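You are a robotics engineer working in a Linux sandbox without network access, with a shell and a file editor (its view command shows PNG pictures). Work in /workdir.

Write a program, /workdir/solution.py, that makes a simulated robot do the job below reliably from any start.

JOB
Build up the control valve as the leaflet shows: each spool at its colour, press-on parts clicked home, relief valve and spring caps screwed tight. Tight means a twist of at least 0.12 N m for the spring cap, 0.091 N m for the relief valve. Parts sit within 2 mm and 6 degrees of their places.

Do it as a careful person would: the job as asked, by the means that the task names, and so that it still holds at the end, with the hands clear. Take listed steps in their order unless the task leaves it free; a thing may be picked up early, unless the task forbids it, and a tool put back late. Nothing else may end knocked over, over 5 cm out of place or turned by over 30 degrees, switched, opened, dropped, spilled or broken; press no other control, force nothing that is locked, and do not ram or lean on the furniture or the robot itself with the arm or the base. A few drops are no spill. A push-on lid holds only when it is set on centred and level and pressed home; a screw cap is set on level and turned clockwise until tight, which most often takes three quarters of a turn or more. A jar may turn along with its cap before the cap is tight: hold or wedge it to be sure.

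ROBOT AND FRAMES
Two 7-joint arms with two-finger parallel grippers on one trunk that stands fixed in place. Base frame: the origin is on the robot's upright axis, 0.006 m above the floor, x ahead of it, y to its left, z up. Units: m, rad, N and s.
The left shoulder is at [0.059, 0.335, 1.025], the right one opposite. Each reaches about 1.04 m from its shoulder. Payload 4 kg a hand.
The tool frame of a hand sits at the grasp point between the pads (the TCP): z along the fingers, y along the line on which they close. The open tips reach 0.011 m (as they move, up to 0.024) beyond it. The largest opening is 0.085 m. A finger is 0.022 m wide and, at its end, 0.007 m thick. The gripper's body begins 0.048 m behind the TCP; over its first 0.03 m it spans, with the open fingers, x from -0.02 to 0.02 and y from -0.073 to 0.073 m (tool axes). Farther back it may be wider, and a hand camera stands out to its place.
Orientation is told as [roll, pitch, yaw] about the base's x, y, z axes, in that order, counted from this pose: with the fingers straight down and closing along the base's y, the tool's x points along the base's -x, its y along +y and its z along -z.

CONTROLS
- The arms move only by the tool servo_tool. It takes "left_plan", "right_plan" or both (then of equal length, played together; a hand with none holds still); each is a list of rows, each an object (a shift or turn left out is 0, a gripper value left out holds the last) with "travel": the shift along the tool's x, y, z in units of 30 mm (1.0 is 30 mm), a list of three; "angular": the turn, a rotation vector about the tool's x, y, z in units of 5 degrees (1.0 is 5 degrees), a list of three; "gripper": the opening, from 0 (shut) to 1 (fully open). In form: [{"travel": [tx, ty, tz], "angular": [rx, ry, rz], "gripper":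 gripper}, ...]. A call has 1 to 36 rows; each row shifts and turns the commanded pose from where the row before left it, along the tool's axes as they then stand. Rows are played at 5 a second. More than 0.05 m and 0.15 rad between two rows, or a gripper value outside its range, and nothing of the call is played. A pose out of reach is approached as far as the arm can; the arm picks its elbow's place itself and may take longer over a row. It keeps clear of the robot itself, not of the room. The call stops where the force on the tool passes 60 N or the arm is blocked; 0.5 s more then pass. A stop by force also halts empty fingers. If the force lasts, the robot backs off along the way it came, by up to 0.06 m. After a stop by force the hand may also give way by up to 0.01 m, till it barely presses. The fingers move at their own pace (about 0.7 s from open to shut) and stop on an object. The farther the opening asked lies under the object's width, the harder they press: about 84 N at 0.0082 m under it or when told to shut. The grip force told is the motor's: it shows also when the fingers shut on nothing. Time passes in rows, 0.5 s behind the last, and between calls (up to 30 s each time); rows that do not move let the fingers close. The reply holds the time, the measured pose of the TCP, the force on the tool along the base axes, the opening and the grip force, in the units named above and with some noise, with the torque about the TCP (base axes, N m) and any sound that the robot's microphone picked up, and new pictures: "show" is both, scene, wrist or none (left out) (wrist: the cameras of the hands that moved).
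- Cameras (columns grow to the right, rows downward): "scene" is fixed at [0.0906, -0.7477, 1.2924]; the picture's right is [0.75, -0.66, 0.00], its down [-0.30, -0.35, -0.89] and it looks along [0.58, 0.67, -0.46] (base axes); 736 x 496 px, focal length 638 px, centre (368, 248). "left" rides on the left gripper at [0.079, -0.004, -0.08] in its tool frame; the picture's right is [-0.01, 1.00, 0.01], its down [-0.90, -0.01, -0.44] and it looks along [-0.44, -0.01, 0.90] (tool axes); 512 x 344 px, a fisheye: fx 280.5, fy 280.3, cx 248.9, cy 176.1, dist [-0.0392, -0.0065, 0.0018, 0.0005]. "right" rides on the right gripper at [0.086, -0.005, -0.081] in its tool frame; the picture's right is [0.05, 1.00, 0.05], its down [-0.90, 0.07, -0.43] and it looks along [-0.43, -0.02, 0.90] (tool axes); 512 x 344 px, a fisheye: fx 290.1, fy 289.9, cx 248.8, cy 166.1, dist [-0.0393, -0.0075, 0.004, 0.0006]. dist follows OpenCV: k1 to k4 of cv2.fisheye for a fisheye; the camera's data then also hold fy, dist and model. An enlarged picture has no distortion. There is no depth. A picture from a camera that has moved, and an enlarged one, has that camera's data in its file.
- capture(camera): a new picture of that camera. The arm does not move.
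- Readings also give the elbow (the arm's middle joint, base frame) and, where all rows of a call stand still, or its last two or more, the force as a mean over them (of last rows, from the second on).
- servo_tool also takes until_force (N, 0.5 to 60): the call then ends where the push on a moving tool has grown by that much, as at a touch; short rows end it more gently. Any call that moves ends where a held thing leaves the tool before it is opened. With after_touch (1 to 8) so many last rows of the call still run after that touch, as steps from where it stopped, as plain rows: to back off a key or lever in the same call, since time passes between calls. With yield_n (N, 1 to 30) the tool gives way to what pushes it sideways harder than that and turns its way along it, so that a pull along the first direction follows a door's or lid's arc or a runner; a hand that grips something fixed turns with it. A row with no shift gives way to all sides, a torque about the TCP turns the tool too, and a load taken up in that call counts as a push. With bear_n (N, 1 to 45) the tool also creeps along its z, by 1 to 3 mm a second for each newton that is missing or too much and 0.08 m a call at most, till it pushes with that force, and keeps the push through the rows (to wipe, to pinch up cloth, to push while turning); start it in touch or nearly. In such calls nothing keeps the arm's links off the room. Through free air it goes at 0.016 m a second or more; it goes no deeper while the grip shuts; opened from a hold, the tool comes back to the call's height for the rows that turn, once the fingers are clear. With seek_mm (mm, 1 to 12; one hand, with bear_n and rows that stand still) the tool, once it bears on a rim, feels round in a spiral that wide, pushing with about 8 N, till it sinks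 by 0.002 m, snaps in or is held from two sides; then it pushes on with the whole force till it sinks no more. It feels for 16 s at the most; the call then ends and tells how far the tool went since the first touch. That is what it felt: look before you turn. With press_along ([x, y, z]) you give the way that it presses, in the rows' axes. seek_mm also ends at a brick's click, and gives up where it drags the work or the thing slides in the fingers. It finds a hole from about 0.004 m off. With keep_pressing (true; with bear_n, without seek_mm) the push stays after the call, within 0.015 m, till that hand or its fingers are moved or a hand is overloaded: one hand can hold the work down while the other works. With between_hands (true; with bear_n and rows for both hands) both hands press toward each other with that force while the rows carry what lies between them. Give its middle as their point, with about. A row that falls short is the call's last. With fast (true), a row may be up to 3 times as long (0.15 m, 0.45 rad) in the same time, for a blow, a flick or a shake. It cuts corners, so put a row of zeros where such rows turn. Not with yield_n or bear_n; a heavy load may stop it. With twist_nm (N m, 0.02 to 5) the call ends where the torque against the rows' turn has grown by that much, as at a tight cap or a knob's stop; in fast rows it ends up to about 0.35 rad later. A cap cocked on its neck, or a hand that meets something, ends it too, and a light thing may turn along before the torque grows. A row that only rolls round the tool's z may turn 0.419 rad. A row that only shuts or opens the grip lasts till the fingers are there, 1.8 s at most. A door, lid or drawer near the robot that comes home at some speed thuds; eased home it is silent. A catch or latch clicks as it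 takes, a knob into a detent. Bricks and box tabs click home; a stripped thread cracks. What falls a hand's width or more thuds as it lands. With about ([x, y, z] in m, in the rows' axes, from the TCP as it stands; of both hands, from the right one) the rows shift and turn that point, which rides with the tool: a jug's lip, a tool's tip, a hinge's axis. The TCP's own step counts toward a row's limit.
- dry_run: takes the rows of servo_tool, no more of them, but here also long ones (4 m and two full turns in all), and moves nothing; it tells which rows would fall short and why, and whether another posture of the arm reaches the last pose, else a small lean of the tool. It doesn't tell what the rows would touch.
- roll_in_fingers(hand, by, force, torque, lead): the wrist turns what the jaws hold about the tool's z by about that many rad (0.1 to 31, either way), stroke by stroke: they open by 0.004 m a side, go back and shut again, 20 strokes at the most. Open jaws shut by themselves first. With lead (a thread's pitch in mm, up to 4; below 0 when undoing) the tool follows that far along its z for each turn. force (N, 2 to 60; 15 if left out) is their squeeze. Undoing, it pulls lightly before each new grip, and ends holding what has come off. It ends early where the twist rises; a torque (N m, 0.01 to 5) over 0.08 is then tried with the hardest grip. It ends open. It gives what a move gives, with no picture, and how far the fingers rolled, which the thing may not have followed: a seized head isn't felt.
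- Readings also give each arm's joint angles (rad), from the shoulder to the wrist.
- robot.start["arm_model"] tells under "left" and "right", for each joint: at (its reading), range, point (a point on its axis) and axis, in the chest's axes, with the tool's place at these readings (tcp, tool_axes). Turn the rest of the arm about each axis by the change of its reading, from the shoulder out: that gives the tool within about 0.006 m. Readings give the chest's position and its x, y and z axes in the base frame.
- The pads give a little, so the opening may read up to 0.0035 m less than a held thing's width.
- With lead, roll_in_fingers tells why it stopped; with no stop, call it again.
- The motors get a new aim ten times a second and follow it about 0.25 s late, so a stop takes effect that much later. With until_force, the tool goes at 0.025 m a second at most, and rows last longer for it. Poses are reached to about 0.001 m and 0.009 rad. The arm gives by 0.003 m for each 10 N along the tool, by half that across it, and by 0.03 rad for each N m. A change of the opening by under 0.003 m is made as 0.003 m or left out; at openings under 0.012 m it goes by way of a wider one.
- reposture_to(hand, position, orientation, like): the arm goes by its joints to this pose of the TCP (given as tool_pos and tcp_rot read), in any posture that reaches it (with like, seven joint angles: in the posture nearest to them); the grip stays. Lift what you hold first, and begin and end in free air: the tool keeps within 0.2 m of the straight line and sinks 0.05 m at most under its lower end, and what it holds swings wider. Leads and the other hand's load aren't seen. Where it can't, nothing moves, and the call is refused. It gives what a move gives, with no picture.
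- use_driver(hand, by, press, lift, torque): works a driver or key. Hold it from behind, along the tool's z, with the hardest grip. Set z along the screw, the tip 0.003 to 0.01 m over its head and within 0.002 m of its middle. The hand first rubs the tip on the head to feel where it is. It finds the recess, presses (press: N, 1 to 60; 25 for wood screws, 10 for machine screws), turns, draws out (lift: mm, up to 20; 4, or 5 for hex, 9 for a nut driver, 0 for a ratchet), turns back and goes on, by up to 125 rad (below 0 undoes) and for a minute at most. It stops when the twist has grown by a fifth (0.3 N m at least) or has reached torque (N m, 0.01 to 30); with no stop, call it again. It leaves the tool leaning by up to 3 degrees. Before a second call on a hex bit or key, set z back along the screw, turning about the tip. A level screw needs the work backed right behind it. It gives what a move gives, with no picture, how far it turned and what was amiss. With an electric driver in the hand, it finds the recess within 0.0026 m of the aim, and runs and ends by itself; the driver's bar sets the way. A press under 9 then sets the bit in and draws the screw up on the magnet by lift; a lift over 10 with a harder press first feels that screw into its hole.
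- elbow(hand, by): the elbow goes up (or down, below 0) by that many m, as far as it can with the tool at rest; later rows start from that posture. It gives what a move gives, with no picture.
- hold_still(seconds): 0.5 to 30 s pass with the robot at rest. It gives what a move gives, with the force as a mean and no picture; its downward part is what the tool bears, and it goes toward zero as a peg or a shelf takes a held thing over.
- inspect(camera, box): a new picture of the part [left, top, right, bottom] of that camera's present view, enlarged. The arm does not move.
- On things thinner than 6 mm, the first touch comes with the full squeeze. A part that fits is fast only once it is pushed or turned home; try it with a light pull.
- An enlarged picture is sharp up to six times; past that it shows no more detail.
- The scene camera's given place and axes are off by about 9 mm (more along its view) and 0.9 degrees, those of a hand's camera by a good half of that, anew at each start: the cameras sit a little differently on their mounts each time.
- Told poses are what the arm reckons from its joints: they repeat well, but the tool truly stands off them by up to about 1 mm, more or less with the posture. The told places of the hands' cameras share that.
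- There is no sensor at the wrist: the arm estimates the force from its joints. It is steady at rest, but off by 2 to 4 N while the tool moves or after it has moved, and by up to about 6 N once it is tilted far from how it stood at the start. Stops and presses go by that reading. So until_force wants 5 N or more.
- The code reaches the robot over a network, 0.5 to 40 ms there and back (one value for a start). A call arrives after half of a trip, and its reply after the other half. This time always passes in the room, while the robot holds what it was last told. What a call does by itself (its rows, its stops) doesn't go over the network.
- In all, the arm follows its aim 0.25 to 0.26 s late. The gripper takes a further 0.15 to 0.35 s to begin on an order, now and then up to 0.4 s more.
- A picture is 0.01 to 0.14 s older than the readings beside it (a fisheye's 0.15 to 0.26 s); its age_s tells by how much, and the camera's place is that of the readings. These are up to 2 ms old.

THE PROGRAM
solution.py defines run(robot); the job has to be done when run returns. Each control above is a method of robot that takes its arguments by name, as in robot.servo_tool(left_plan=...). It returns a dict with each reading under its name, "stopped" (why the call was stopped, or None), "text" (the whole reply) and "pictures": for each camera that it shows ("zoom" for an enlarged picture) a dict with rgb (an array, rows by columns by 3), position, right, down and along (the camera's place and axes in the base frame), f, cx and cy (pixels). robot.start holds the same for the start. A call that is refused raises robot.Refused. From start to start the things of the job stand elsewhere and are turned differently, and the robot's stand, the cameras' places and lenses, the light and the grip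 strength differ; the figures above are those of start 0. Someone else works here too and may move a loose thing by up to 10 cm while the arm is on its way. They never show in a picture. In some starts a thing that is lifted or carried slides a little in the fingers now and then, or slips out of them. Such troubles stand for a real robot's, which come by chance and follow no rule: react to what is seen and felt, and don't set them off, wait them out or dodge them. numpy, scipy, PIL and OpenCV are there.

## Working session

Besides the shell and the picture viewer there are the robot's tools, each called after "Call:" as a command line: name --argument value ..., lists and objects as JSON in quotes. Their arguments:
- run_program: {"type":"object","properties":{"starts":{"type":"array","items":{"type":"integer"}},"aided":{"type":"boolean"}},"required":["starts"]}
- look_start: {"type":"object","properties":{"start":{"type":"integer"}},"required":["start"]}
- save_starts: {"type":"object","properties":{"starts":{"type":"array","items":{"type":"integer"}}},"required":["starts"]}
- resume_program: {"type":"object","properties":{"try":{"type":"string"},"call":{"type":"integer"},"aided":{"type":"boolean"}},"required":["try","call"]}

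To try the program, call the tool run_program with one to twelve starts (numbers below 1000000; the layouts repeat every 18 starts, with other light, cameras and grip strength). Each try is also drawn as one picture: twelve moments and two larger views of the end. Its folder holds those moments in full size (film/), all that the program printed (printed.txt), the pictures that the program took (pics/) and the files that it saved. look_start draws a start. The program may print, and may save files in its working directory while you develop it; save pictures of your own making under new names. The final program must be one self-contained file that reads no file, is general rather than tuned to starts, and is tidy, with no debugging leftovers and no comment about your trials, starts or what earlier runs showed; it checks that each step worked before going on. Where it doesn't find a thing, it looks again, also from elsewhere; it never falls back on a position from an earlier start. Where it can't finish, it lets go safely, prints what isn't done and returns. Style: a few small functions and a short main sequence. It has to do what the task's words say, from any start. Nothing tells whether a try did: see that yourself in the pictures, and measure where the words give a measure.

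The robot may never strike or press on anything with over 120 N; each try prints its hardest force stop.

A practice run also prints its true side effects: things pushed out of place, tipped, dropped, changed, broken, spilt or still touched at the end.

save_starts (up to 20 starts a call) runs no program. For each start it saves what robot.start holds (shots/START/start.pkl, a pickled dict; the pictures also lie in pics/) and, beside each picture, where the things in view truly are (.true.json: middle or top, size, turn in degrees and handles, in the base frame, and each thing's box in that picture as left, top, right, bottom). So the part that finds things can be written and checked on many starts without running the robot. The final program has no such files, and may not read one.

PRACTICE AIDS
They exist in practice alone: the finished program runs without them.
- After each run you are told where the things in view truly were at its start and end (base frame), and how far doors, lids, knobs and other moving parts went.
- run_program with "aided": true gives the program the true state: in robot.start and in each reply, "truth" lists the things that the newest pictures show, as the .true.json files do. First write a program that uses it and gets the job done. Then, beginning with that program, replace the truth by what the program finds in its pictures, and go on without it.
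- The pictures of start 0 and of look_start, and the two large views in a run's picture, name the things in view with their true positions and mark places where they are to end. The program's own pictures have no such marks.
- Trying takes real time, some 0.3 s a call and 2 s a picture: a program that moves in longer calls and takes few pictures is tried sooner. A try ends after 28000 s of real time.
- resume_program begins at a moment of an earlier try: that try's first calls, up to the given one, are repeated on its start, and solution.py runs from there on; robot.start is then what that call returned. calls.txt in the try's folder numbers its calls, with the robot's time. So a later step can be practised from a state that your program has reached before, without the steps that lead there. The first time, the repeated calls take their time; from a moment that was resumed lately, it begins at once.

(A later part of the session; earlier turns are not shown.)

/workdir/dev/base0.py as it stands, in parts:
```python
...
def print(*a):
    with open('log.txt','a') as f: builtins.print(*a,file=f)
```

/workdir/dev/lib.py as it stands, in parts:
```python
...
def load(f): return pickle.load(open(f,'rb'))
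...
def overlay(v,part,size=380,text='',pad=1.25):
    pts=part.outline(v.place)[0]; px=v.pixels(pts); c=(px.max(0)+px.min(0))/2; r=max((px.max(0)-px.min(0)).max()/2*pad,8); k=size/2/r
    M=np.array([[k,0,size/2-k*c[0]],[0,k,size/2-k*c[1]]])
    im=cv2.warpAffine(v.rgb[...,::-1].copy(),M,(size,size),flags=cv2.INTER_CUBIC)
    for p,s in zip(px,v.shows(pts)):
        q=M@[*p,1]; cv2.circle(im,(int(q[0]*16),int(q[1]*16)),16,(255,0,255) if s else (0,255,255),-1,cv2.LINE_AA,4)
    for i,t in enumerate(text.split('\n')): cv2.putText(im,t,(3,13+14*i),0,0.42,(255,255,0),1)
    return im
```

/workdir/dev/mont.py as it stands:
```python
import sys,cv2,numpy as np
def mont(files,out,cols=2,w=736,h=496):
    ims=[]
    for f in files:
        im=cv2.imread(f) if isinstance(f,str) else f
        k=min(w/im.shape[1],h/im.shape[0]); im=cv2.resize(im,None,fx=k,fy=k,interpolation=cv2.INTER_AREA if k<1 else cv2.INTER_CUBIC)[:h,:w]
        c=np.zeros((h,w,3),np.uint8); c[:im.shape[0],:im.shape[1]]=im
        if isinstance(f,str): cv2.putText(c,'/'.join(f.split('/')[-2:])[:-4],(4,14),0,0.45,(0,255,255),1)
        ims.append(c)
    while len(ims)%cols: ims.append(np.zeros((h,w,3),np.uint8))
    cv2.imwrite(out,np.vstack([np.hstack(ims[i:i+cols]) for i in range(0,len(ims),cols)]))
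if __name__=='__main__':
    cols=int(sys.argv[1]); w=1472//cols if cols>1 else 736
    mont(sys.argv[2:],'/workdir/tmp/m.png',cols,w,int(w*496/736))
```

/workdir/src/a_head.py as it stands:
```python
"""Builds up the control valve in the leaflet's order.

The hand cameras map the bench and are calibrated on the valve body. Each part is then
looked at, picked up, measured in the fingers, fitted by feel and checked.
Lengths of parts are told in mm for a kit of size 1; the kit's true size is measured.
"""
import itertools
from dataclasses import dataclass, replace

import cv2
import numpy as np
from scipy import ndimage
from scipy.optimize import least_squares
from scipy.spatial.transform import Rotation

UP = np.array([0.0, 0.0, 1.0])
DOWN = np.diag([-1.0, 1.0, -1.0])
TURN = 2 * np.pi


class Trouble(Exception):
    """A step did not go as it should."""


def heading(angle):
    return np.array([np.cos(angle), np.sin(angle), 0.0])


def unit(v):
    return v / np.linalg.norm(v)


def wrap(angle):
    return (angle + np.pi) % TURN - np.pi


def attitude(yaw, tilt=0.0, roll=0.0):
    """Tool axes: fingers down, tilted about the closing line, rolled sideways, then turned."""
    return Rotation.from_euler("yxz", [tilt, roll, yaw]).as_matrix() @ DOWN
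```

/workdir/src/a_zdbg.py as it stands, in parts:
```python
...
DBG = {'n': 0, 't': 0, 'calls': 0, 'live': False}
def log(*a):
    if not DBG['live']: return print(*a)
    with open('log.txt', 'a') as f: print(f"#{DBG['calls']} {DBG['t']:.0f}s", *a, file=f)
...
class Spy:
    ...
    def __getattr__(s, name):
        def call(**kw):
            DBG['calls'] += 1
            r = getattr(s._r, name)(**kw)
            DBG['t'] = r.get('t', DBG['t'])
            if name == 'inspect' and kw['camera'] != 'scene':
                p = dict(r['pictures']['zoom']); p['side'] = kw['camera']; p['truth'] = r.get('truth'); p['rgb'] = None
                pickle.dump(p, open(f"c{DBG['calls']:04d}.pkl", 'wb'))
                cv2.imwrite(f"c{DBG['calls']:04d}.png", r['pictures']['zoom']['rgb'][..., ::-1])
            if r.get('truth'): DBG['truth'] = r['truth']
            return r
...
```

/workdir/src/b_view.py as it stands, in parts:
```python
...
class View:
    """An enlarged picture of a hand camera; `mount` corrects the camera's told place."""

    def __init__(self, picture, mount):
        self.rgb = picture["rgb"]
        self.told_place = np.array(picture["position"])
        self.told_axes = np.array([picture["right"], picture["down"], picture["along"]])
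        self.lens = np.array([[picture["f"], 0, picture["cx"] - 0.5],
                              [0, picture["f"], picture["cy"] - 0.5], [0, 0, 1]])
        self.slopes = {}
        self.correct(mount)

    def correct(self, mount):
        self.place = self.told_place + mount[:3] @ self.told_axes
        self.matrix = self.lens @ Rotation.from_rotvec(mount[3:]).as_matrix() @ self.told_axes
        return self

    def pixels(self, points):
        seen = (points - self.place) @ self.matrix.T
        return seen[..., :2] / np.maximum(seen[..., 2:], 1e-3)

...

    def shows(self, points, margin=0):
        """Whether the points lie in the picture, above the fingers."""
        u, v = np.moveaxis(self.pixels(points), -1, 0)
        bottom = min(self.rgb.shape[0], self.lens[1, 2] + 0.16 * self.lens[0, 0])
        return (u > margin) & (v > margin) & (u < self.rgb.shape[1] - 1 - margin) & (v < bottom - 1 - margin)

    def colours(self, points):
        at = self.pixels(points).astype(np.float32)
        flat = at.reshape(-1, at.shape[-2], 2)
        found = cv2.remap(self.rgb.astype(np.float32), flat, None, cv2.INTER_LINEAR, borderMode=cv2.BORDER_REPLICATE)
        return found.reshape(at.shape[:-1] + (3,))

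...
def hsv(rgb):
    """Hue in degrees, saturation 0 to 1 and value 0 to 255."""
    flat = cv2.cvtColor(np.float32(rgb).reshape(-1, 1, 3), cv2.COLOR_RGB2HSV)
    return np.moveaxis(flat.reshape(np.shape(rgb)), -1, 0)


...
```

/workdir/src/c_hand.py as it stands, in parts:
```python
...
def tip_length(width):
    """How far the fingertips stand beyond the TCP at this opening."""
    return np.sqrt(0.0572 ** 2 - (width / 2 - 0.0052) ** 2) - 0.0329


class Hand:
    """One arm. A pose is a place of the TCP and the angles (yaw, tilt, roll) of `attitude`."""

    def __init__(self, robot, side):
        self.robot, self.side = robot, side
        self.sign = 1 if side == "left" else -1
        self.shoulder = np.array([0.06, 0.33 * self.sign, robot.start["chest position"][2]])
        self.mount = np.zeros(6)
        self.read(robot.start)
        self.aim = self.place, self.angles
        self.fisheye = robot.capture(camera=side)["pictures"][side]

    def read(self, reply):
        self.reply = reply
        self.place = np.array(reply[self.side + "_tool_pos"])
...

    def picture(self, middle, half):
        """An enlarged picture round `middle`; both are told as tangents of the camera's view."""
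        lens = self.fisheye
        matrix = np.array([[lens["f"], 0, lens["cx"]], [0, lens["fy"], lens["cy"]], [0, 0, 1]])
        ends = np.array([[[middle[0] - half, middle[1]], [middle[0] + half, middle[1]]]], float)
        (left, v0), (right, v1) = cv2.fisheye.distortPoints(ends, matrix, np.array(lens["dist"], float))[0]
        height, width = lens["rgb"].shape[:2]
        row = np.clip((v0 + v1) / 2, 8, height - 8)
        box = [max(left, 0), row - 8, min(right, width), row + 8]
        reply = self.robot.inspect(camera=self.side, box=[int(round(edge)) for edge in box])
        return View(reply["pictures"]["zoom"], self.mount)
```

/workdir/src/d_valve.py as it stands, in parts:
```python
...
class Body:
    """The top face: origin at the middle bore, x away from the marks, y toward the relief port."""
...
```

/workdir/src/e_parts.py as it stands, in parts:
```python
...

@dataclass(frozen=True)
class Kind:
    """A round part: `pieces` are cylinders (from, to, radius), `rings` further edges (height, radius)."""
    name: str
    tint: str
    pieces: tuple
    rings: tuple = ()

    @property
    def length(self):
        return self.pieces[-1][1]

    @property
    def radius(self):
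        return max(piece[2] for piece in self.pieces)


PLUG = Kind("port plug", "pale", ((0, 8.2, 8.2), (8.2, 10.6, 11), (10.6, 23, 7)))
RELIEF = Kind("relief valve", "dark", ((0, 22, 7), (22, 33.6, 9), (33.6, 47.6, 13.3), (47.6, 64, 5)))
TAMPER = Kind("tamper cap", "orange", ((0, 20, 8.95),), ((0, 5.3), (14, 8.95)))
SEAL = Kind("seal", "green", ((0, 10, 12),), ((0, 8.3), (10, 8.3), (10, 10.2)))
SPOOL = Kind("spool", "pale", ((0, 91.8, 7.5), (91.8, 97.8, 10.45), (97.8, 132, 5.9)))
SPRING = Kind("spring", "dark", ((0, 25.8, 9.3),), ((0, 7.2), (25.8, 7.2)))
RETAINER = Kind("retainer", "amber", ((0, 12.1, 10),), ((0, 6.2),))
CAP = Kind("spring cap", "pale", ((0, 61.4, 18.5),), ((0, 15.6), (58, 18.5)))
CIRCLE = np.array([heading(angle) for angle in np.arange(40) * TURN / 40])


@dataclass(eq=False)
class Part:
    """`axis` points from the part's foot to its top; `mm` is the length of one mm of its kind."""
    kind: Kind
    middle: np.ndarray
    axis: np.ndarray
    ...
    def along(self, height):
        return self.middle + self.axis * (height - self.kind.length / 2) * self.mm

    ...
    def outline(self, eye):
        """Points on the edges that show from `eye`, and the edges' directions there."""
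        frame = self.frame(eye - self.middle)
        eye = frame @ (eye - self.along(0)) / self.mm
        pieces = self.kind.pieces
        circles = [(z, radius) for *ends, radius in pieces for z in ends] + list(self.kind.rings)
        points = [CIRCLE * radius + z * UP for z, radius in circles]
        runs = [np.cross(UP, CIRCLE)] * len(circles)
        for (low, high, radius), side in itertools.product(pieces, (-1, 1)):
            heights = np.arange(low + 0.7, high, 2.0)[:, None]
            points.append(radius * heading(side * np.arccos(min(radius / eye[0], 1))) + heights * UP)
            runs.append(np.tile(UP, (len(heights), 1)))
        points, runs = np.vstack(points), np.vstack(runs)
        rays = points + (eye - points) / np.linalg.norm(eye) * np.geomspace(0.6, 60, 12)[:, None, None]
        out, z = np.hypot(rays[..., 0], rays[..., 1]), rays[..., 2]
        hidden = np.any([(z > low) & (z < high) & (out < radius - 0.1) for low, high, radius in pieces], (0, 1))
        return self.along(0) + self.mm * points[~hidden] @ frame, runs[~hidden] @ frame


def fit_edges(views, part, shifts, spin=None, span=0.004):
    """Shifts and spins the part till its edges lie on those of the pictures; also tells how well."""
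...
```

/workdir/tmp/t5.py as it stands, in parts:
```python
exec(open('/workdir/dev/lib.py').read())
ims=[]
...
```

View /workdir/tmp/m.png

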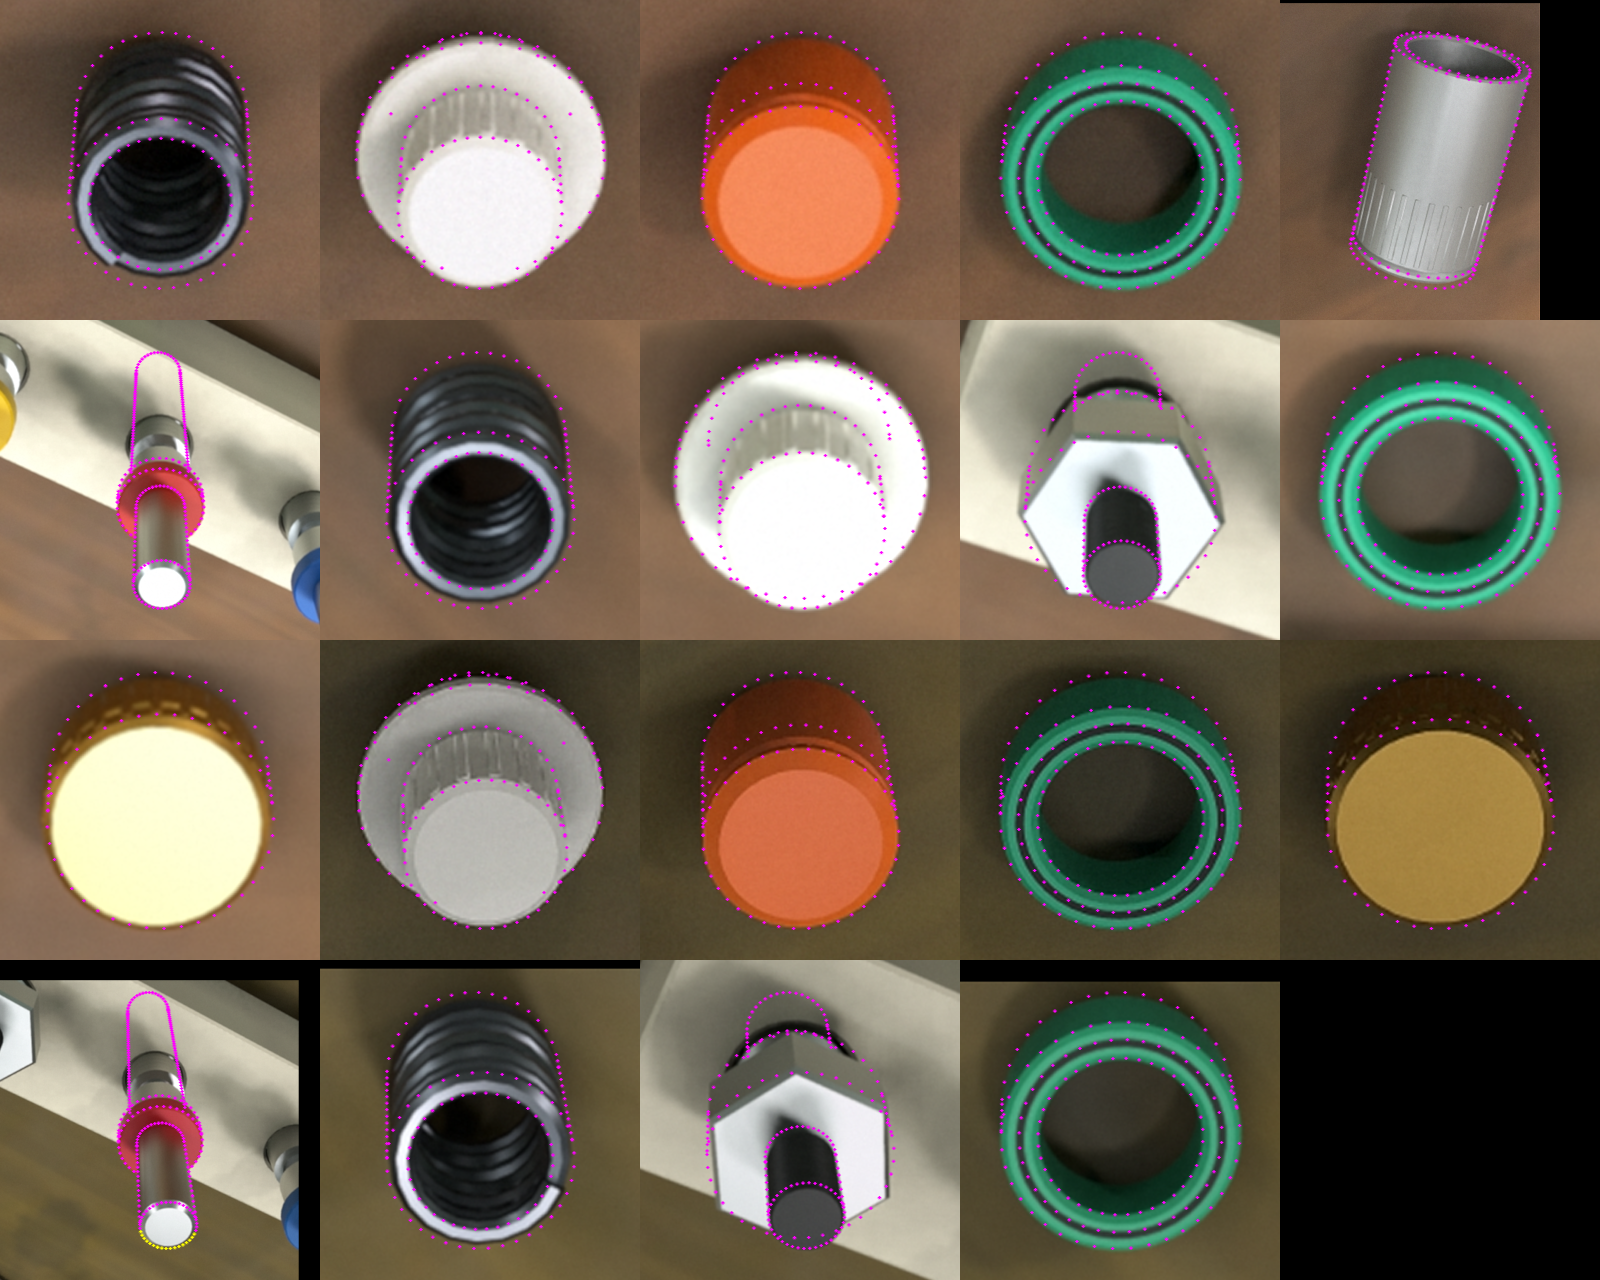

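```bash
cd /workdir && python3 - <<'EOF'
s=open('src/e_parts.py').read()
a=s.index('@dataclass(frozen=True)'); b=s.index('@dataclass(eq=False)')
s=s[:a]+'''@dataclass(frozen=True)
class Kind:
    """A round part. Its profile, from the foot up, and its further edges are (height, radius) pairs."""
    name: str
    tint: str
    profile: tuple
    rings: tuple = ()

    @property
    def length(self):
        return self.profile[-1][0]

    @property
    def radius(self):
        return max(radius for _, radius in self.profile)

    def radius_at(self, heights):
        return np.interp(heights, *zip(*self.profile), left=0, right=0)


PLUG = Kind("port plug", "pale", ((0, 7.8), (8.2, 8.2), (8.2, 10.9), (10.4, 10.9), (10.4, 7), (22.2, 7), (23, 6.2)))
RELIEF = Kind("relief valve", "dark",
              ((0, 7), (22, 7), (22, 9), (33.6, 9), (33.6, 12.5), (47.6, 12.5), (47.6, 5), (64, 5)))
TAMPER = Kind("tamper cap", "orange", ((0, 8.9), (18.6, 8.9), (20, 7.5)), ((0, 5.3), (14.8, 8.9)))
SEAL = Kind("seal", "green", ((0, 11.8), (10, 11.8)), ((0, 8.3), (10, 8.3), (10, 9.7), (10, 10.6)))
SPOOL = Kind("spool", "pale", ((0, 7.5), (91.8, 7.5), (91.8, 10.3), (97.8, 10.3), (97.8, 5.9), (131, 5.9), (132, 4.9)))
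SPRING = Kind("spring", "dark", ((0, 8.8), (24.8, 9.1), (25.8, 8.4)), ((0, 6.9), (25.8, 6.9)))
RETAINER = Kind("retainer", "amber", ((0, 9.9), (11.3, 9.9), (12.1, 9.2)), ((0, 6.2),))
CAP = Kind("spring cap", "pale", ((0, 18.4), (60, 18.4), (61.4, 17)), ((0, 15.6), (57.3, 18.4)))
CIRCLE = np.array([heading(angle) for angle in np.arange(40) * TURN / 40])


'''+s[b:]
a=s.index('        pieces = self.kind.pieces'); b=s.index('        return self.along(0) + self.mm')
s=s[:a]+'''        profile = self.kind.profile
        points = [CIRCLE * radius + z * UP for z, radius in profile + self.kind.rings]
        runs = [np.cross(UP, CIRCLE)] * len(points)
        heights = np.arange(0.7, self.kind.length - 1, 1.5)
        radii = self.kind.radius_at(heights)
        forward = np.minimum(radii / eye[0], 1)
        for side in (-1, 1):
            points.append(np.c_[radii * forward, side * radii * np.sqrt(1 - forward ** 2), heights])
            runs.append(np.tile(UP, (len(heights), 1)))
        points, runs = np.vstack(points), np.vstack(runs)
        rays = points + (eye - points) / np.linalg.norm(eye) * np.geomspace(0.6, 60, 14)[:, None, None]
        hidden = np.any(np.hypot(rays[..., 0], rays[..., 1]) < self.kind.radius_at(rays[..., 2]) - 0.1, 0)
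'''+s[b:]
open('src/e_parts.py','w').write(s)

s=open('src/b_view.py').read()
a=s.index('    def shows('); b=s.index('    def colours(')
s=s[:a]+'''    def cover(self, solids):
        """The pixels that convex solids, each given by its corners, fill."""
        mask = np.zeros(self.rgb.shape[:2], np.uint8)
        for corners in solids:
            at = np.clip(self.pixels(corners), -1e5, 1e5)
            cv2.fillConvexPoly(mask, cv2.convexHull(np.int32(at * 16)), 1, shift=4)
        return mask > 0

    def within(self, mask, points):
        u, v = np.moveaxis(np.int64(np.floor(self.pixels(points) + 1.5)), -1, 0)
        return np.pad(mask, 1)[np.clip(v, 0, mask.shape[0] + 1), np.clip(u, 0, mask.shape[1] + 1)]

    def shows(self, points):
        return self.within(self.free, points)

'''+s[b:]
s=s.replace('''    def __init__(self, picture, mount):''','''    def __init__(self, picture, mount, fingers):''')
s=s.replace('''        self.correct(mount)

''','''        self.correct(mount)
        self.free = ~self.cover(fingers)

''',1)
open('src/b_view.py','w').write(s)

s=open('src/c_hand.py').read()
s=s.replace('''

class Hand:''','''

def finger_boxes(width):
    """Both fingers as boxes: x, y and z ranges in the tool's axes."""
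    pad, tip = 500 * width, 1000 * tip_length(width)
    one = np.array([[(-11.5, 11.5), (pad, pad + 7.5), (tip - 38, tip)],
                    [(-11, 11), (pad + 7, pad + 14), (tip - 45, tip - 7)],
                    [(-20, 20), (pad + 1, pad + 14), (-48, tip - 38)],
                    [(-14, 14), (pad + 14, pad + 33), (-60, tip - 33)],
                    [(-14, 14), (30, 66 + pad / 6), (-95, -48)]]) / 1000
    return np.vstack([one, one * [[1], [-1], [1]]])


WRIST_BOXES = np.array([[(-20, 20), (-30, 30), (-80, -48)], [(-46, 46), (-24, 24), (-360, -80)],
                        [(-28, 28), (-46, 46), (-360, -80)], [(-55, -33), (-22, 22), (-118, -73)],
                        [(68, 110), (-22, 18), (-105, -65)], [(40, 70), (-15, 15), (-125, -88)],
                        [(40, 95), (-50, 50), (-190, -125)]]) / 1000


def corners(box):
    return np.array(list(itertools.product(*box)))


@functools.cache
def hand_points(width):
    """Points on those faces of the hand that can face the bench."""
    clouds = []
    for box in np.vstack([finger_boxes(width), WRIST_BOXES]):
        cloud = corners([np.linspace(a, b, int(abs(b - a) / 0.013) + 2) for a, b in box])
        clouds.append(cloud[np.isin(cloud[:, 0], box[0]) | (cloud[:, 2] == box[2, 1])])
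    return np.vstack(clouds)


class Hand:''',1)
a=s.index('    def picture(')
s=s[:a]+'''    def picture(self, point, radius):
        """An enlarged picture of what lies within `radius` of the point."""
        lens = self.fisheye
        seen = self.camera_axes @ ((point - self.place) @ self.axes - self.camera_place) - self.mount[:3]
        seen[2] = max(seen[2], 0.03)
        ends = (seen[:2] + [[-radius, 0], [radius, 0]]) / seen[2]
        matrix = np.array([[lens["f"], 0, lens["cx"]], [0, lens["fy"], lens["cy"]], [0, 0, 1]])
        (left, v0), (right, v1) = cv2.fisheye.distortPoints(ends[None], matrix, np.array(lens["dist"], float))[0]
        height, width = lens["rgb"].shape[:2]
        row = np.clip((v0 + v1) / 2, 8, height - 8)
        box = [np.clip(left, 0, width - 20), row - 8, np.clip(right, 20, width), row + 8]
        DBG['extra'] = dict(side=self.side, mount=self.mount, place=self.place, axes=self.axes, width=self.width)  #DBG
        reply = self.robot.inspect(camera=self.side, box=[int(round(edge)) for edge in box])
        fingers = [self.place + corners(box) @ self.axes.T for box in finger_boxes(max(self.width - 0.002, 0))]
        return View(reply["pictures"]["zoom"], self.mount, fingers)


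'''
s=s.replace('''["pictures"][side]
''','''["pictures"][side]
        self.camera_place = (self.fisheye["position"] - self.place) @ self.axes
        self.camera_axes = np.array([self.fisheye[way] for way in ("right", "down", "along")]) @ self.axes
''',1)
open('src/c_hand.py','w').write(s)
s=open('src/a_head.py').read().replace('import itertools','import functools\nimport itertools'); open('src/a_head.py','w').write(s)
s=open('src/a_zdbg.py').read().replace("p['rgb'] = None","p['rgb'] = None; p.update(DBG.get('extra', {}))"); open('src/a_zdbg.py','w').write(s)
s=open('dev/lib.py').read()
a=s.index('def lv('); b=s.index('KIND=')
s=s[:a]+'''def told_mount(start,side):
    S=load(f'/workdir/shots/{start}/start.pkl'); c=S['pictures'][side]; A=Rotation.from_euler('xyz',S[side+'_tcp_rot']).as_matrix()@DOWN
    return (np.array(c['position'])-S[side+'_tool_pos'])@A, np.array([c[w] for w in ('right','down','along')])@A
def lv(f,m=None,width=0.085,side=None):
    p=load(f)
    if p['rgb'] is None: p['rgb']=cv2.imread(f[:-3]+'png')[...,::-1].copy()
    side=p.get('side',side)
    if 'place' not in p:
        cp,ca=told_mount(int(f.split('_start')[1].split('/')[0]),side)
        p['axes']=np.array([p[w] for w in ('right','down','along')]).T@ca; p['place']=np.array(p['position'])-p['axes']@cp; p['width']=width
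    if m is None: m=p.get('mount',np.zeros(6))
    if isinstance(m,dict): m=m[side]
    v=View(p,m,[p['place']+corners(b)@p['axes'].T for b in finger_boxes(max(p['width']-0.002,0))]); v.side=side; v.truth=p.get('truth'); v.file=f; v.tcp=p['place']; v.axes=p['axes']; v.width=p['width']
    return v
'''+s[b:]
s=s.replace("    for p,s in zip(px,v.shows(pts)):","    m=cv2.warpAffine(np.uint8(v.free),M,(size,size),borderValue=1); im[cv2.morphologyEx(m,cv2.MORPH_GRADIENT,np.ones((2,2),np.uint8))>0]=(0,255,0)\n    for p,s in zip(px,v.shows(pts)):")
open('dev/lib.py','w').write(s)
EOF
cat > tmp/t6.py <<'EOF'
exec(open('/workdir/dev/lib.py').read())
ims=[]; cal=load('/workdir/runs/011_start4/cal.pkl'); M={s:cal[s][3] for s in cal}; mm=0.001082
for run,i,k,w,tip in ((12,10,PLUG,15.1,14),(12,13,PLUG,15.1,14),(12,28,PLUG,15.1,14),(12,45,RELIEF,26.9,35),(12,49,RELIEF,26.9,35),(13,15,TAMPER,19.2,6),(13,18,TAMPER,19.2,6),(15,27,SEAL,22.4,4),(15,30,SEAL,25.7,4),(15,49,SPOOL,12.8,107),(15,84,SPOOL,12.8,107),(16,25,SPRING,20.1,12),(16,28,SPRING,20.1,12),(16,44,RETAINER,21.3,3),(16,61,RETAINER,21.3,3),(17,5,CAP,39.9,40)):
    v=lv(f'/workdir/runs/0{run}_start4/c{i:04d}.pkl',M,w/1000)
    m=np.array([0,0,tip_length(w/1000)+(tip-k.length/2)*mm])
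    p=Part(k,v.tcp+v.axes@m,-v.axes[:,2],mm)
    t0=time.time(); q,s=fit_edges([v],p,v.axes.T,v.axes[:,1]); q2,s2=fit_edges([v],p,v.axes.T[:2])
    print(run,i,v.side,k.name,((q.middle-p.middle)@v.axes*1000).round(1),np.degrees(q.axis@v.axes[:,0]).round(1),s.mean().round(2),'| xy only',((q2.middle-p.middle)@v.axes*1000).round(1),s2.mean().round(2),round(time.time()-t0,2))
    ims.append(overlay(v,q,400,pad=1.5))
mont(ims,'/workdir/tmp/m.png',4,400,400)
EOF
python3 tmp/t6.py
```

```text
12 10 right port plug [-4.1  0.9  2.6] -5.2 0.37 | xy only [-1.6  0.6  0. ] 0.37 0.11
12 13 right port plug [ 3.   0.1 -5. ] 7.5 0.35 | xy only [-1.6  0.6  0. ] 0.42 0.08
12 28 right port plug [-3.4  0.7  1.6] 2.3 0.33 | xy only [-1.4  0.6  0. ] 0.34 0.08
12 45 left relief valve [-1.1  0.1 -0.5] 0.4 0.42 | xy only [-1.4  0.1  0. ] 0.41 0.13
12 49 left relief valve [-3.1  0.2  2.2] -2.5 0.39 | xy only [-1.5  0.1  0. ] 0.39 0.11
13 15 right tamper cap [-1.   0.6  0.4] 1.3 0.43 | xy only [-0.4  0.5 -0. ] 0.39 0.07
13 18 right tamper cap [-2.9  0.8  2. ] -8.6 0.42 | xy only [-0.5  0.6  0. ] 0.43 0.06
15 27 left seal [-5.4  0.5  5.5] 4.5 0.42 | xy only [-1.6  0.5  0. ] 0.37 0.1
15 30 left seal [-1.6  0.3  0.9] -1.7 0.49 | xy only [-1.5  0.2  0. ] 0.45 0.11
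15 49 left spool [ 1.1 -0.   0.1] -4.0 0.36 | xy only [-1.4  0.3  0. ] 0.35 0.11
15 84 left spool [ 0.9  0.  -5.5] -1.2 0.41 | xy only [-3.  -0.3  0. ] 0.32 0.11
16 25 left spring [ 1.4  0.2 -1.5] 3.1 0.48 | xy only [ 0.4  0.4 -0. ] 0.43 0.08
16 28 left spring [-1.4  0.5  3.3] 1.5 0.44 | xy only [ 0.5  0.2 -0. ] 0.38 0.08
16 44 right retainer [-2.3  0.8  1.4] 1.3 0.55 | xy only [-0.9  0.6 -0. ] 0.53 0.06
16 61 right retainer [0.1 0.6 1.2] 0.7 0.62 | xy only [1.4 0.5 0. ] 0.54 0.06
17 5 right spring cap [ 2.4  0.5 -2.2] 1.1 0.46 | xy only [ 1.2  0.6 -0. ] 0.42 0.06
```

View /workdir/tmp/m.png

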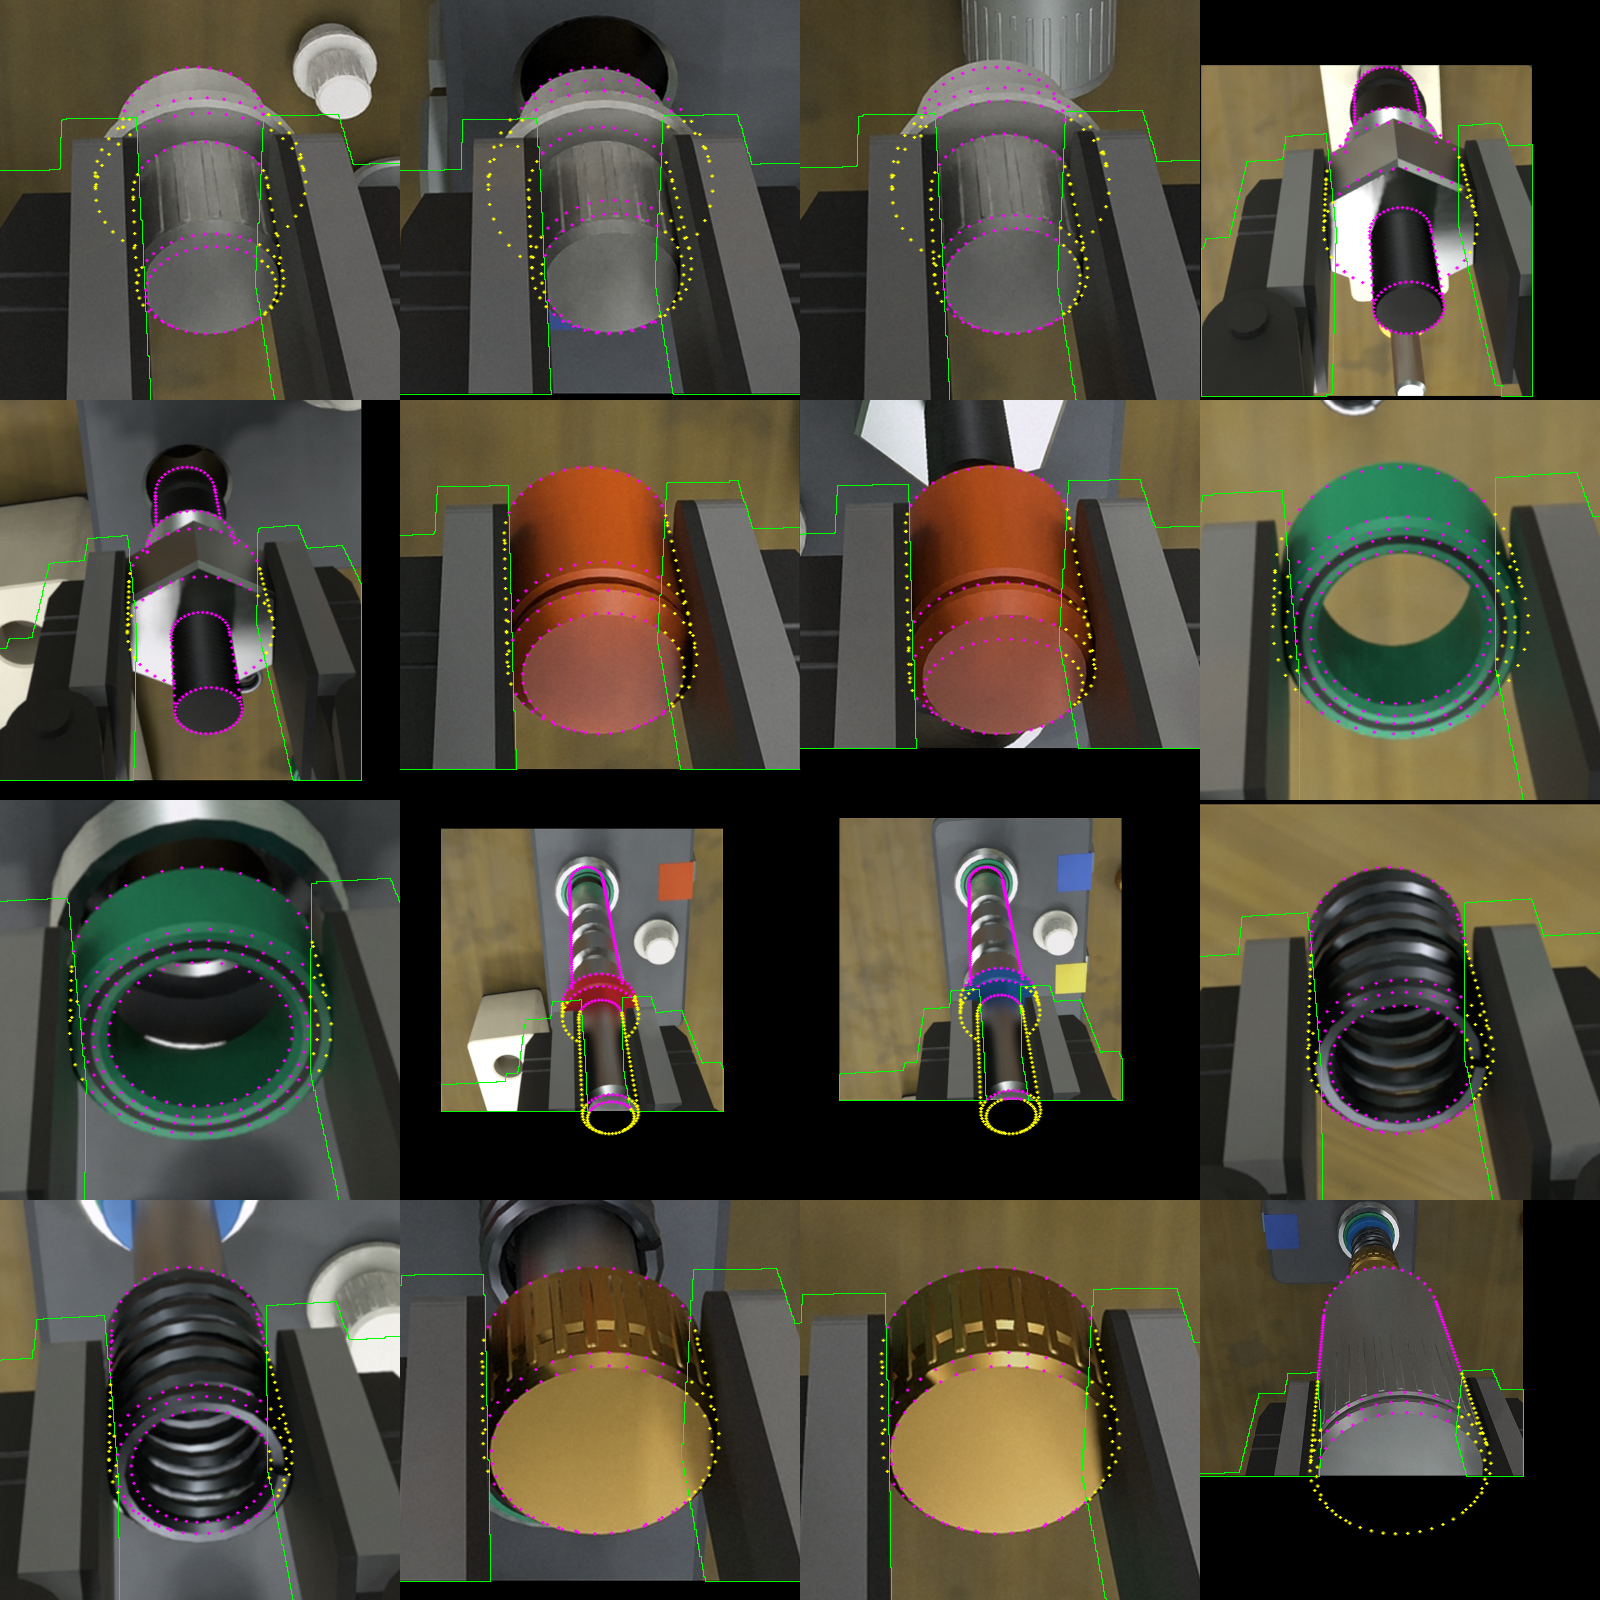

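```bash
cd /workdir && cat >> dev/lib.py <<'EOF'
def old_survey(st):
    if st in (0,4):
        d=f'/workdir/runs/011_start{st}/'; cal=load(d+'cal.pkl'); M={s:cal[s][3] for s in cal}
        return [lv(f,M) for f in sorted(glob.glob(d+'c0*.pkl'))[:8]]
    d=glob.glob(f'/workdir/runs/00[67]_start{st}/')[0]
    return [lv(d+f'v{i}.pkl',side='right' if load(d+f'v{i}.pkl')['position'][1]<0 else 'left') for i in range(8)]
EOF
cat > tmp/t7.py <<'EOF'
exec(open('/workdir/dev/lib.py').read())
def bare(view):
    rgb=cv2.GaussianBlur(np.float32(view.rgb),(0,0),0.8)
    hue,sat,val=hsv(rgb)
    wood=view.free&(hue>5)&(hue<60)&(sat>0.2)&(val>35)&(val<215)
    L=np.log(rgb+8); F=np.dstack([L[...,0]-L[...,1],L[...,1]-L[...,2],L[...,1]])
    ref=np.median(F[wood],0)
    return F,ref
ims=[]
for st in (0,1,3,4,5,7,9,13):
    V=old_survey(st)
    for i in (1,7):
        v=V[i]; F,ref=bare(v); print(st,i,ref,np.exp(ref[2]))
        d=np.clip(128+(F-ref)*[400,250,120],0,255).astype(np.uint8)
        ims+= [v.rgb[...,::-1].copy(), d[...,::-1].copy()]
mont(ims[:16],'/workdir/tmp/m.png',4,400,400); mont(ims[16:],'/workdir/tmp/m0.png',4,400,400)
EOF
python3 tmp/t7.py
```

```text
0 1 [0.2532 0.2434 4.6706] 106.764626
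0 7 [0.2337 0.2582 4.6918] 109.044266
1 1 [0.1157 0.4208 4.631 ] 102.61663
1 7 [0.1326 0.4171 4.6818] 107.962524
3 1 [0.0521 0.3426 4.5084] 90.78013
3 7 [0.0701 0.3733 4.6236] 101.85598
4 1 [0.1277 0.4146 4.3894] 80.588326
4 7 [0.1312 0.434  4.6657] 106.24392
5 1 [0.1605 0.5516 4.5784] 97.35763
5 7 [0.1508 0.5481 4.5936] 98.84548
7 1 [0.1871 0.1815 4.5308] 92.83215
7 7 [0.2449 0.1558 4.6577] 105.39165
9 1 [0.1054 0.3791 4.4143] 82.62091
9 7 [0.148  0.4315 4.4532] 85.900024
13 1 [0.1991 0.2312 4.3037] 73.97154
13 7 [0.2409 0.256  4.4582] 86.33407
```

View /workdir/tmp/m.png

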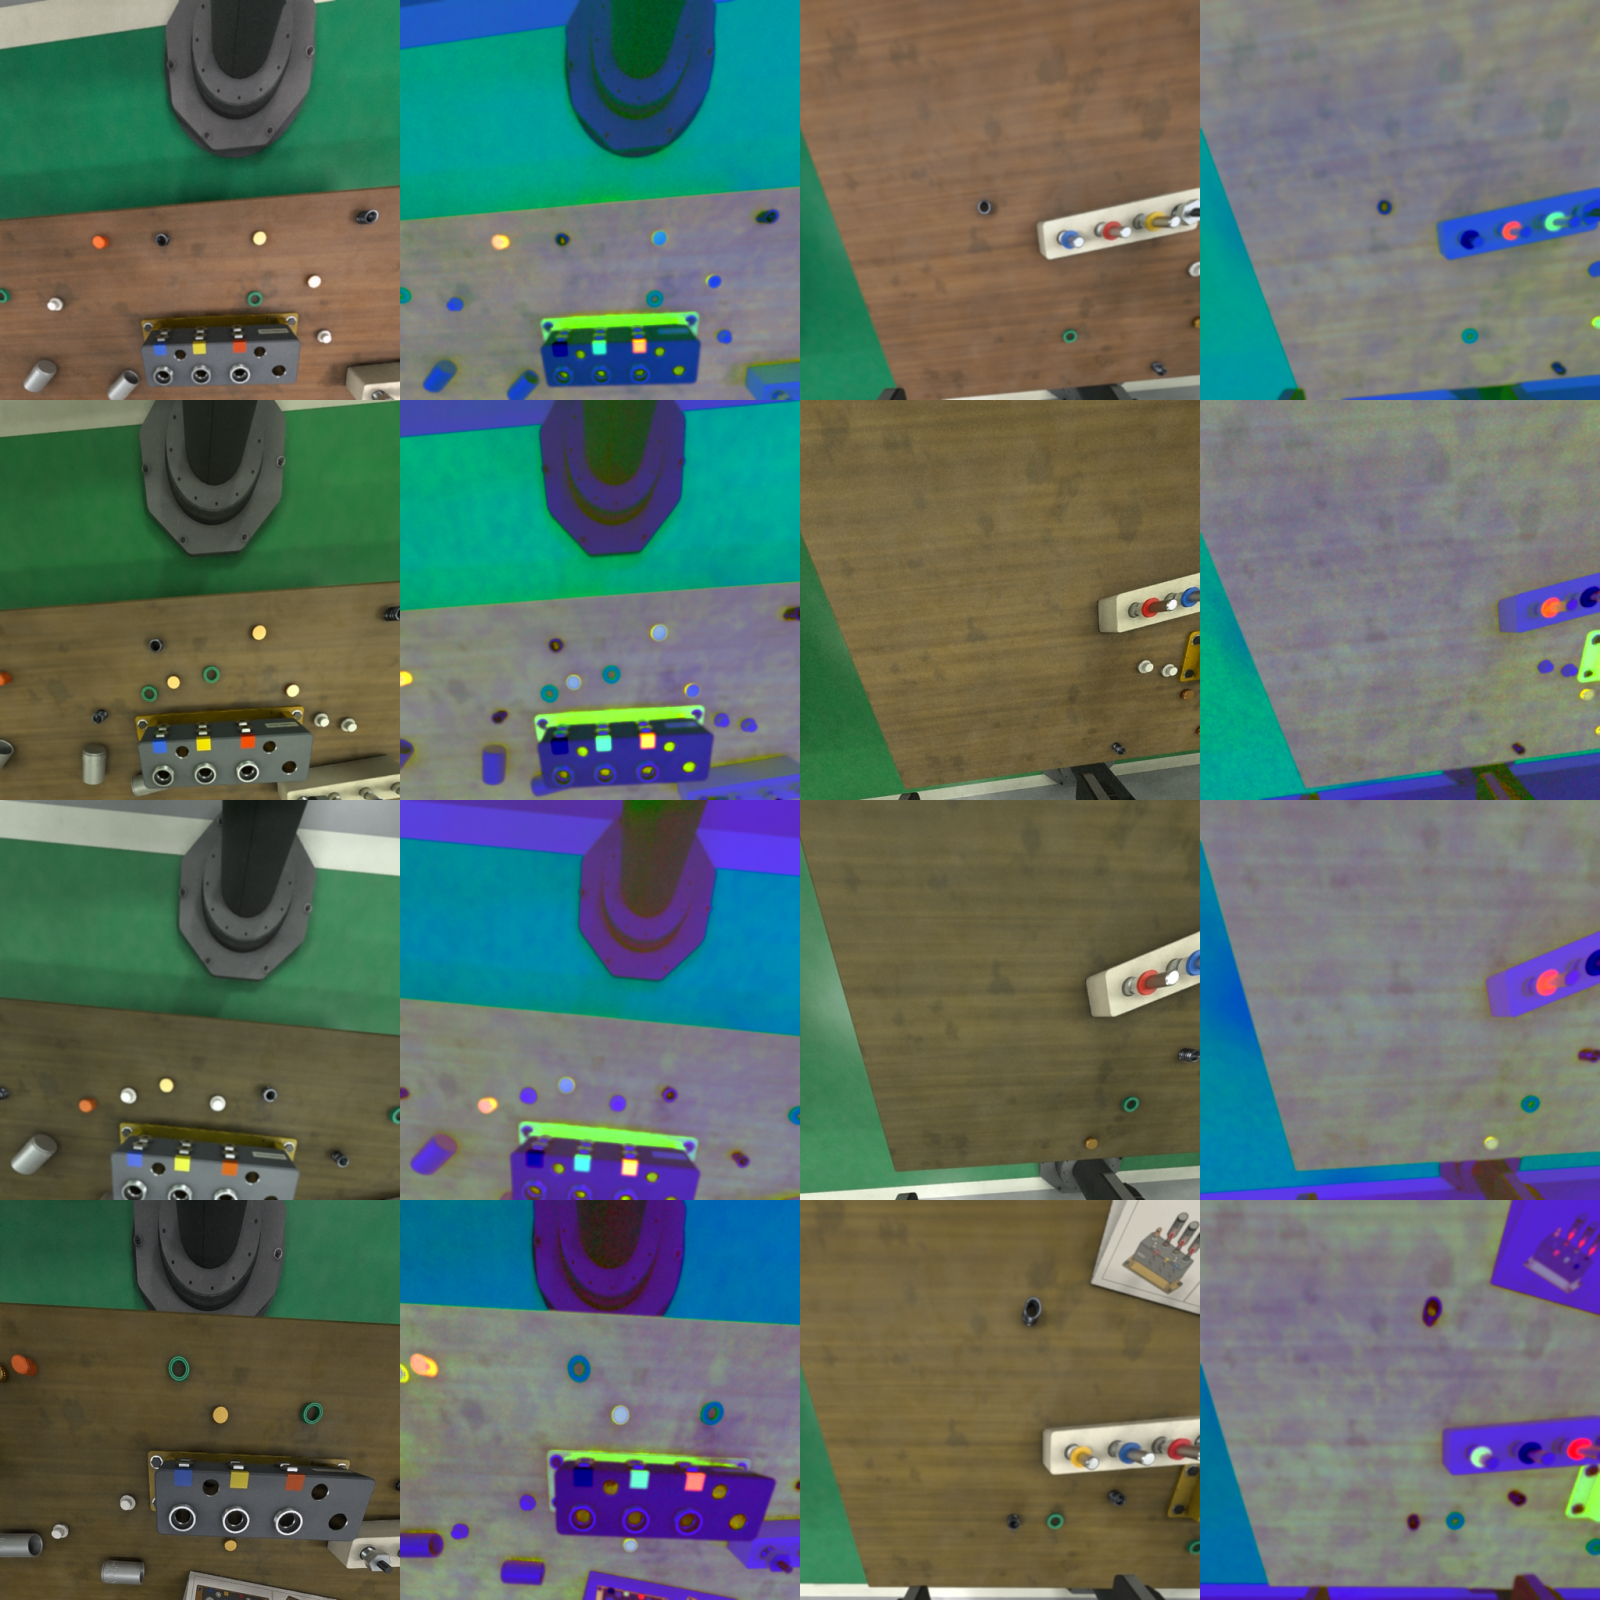

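```bash
cd /workdir && cat > tmp/t8.py <<'EOF'
exec(open('/workdir/dev/lib.py').read())
def box(v,im,pts,col):
    px=v.pixels(pts)
    for i in range(8):
        for b in (1,2,4):
            if not i&b: cv2.line(im,tuple(np.int32(px[i]*2+.5)),tuple(np.int32(px[i|b]*2+.5)),col,1,cv2.LINE_AA)
ims=[]
for st,rel,far in ((0,(0.72,0.202),(0.699,0.339)),(4,(0.668,0.173),(0.673,0.335))):
    V=old_survey(st); c=load(f'/workdir/runs/011_start{st}/cal.pkl')
    for i in (1,5,6,7):
        v=V[i]; b=Body(*c[v.side][:3]); rel,far=np.array(rel),np.array(far); d=far-rel
        rack=Body(np.array([*(rel+far)/2,b.origin[2]-105*b.mm]),np.arctan2(d[1],d[0]),b.mm)
        im=cv2.resize(v.rgb[...,::-1],None,fx=2,fy=2,interpolation=cv2.INTER_CUBIC)
        box(v,im,b.at(corners([(-50,24),(-87,143),(-105,0)])),(0,255,0))
        box(v,im,b.at(corners([(-62,36),(-110,166),(-105,-98)])),(255,0,255))
        box(v,im,rack.at(corners([(-100,100),(-20,20),(0,66)])),(255,0,0))
        c0=np.int32(v.pixels(b.at([0,30,-50]) if i==1 else (b.at([0,60,-50])+rack.at([0,0,30]))/2 if i<7 else rack.at([0,0,30]))*2)
        c0=np.clip(c0,300,724); ims.append(im[c0[1]-300:c0[1]+300,c0[0]-300:c0[0]+300])
    print(np.linalg.norm(d)/3/b.mm)
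mont([ims[i] for i in (0,2,3,4,6,7)],'/workdir/tmp/m.png',3,520,520)
EOF
python3 tmp/t8.py; grep -h -m2 -A3 "fall short\|dry" runs/00[458]*/printed.txt runs/00[4589]*/log.txt 2>/dev/null | head -20
```

```text
49.84685490506129
49.852805110382214
right hand would fall short: row 1 (row 1: joint 4 at its end (1 is at the shoulder); short by 0.048 m and 0.087 rad; no clear posture reaches the last pose from here; it does with the tool turned by [0.0, -0.262, 0.0] rad about the base axes)
0.3963649272918701
[survey] t=18.3 p=[ 0.5488 -0.3009  1.0506] rot=[0.007, 0.427, 0.0] F=[-0.3 -1.1  0.4] T=[ 0.31 -0.03 -0.23] w=0.0848 gf=0.0 stop=None ["right joints allow a turn about the tool's z of: [0.0, 0.0]"]
[ 0.016  0.81  -0.077  0.71   0.016  2.049  3.063]
```

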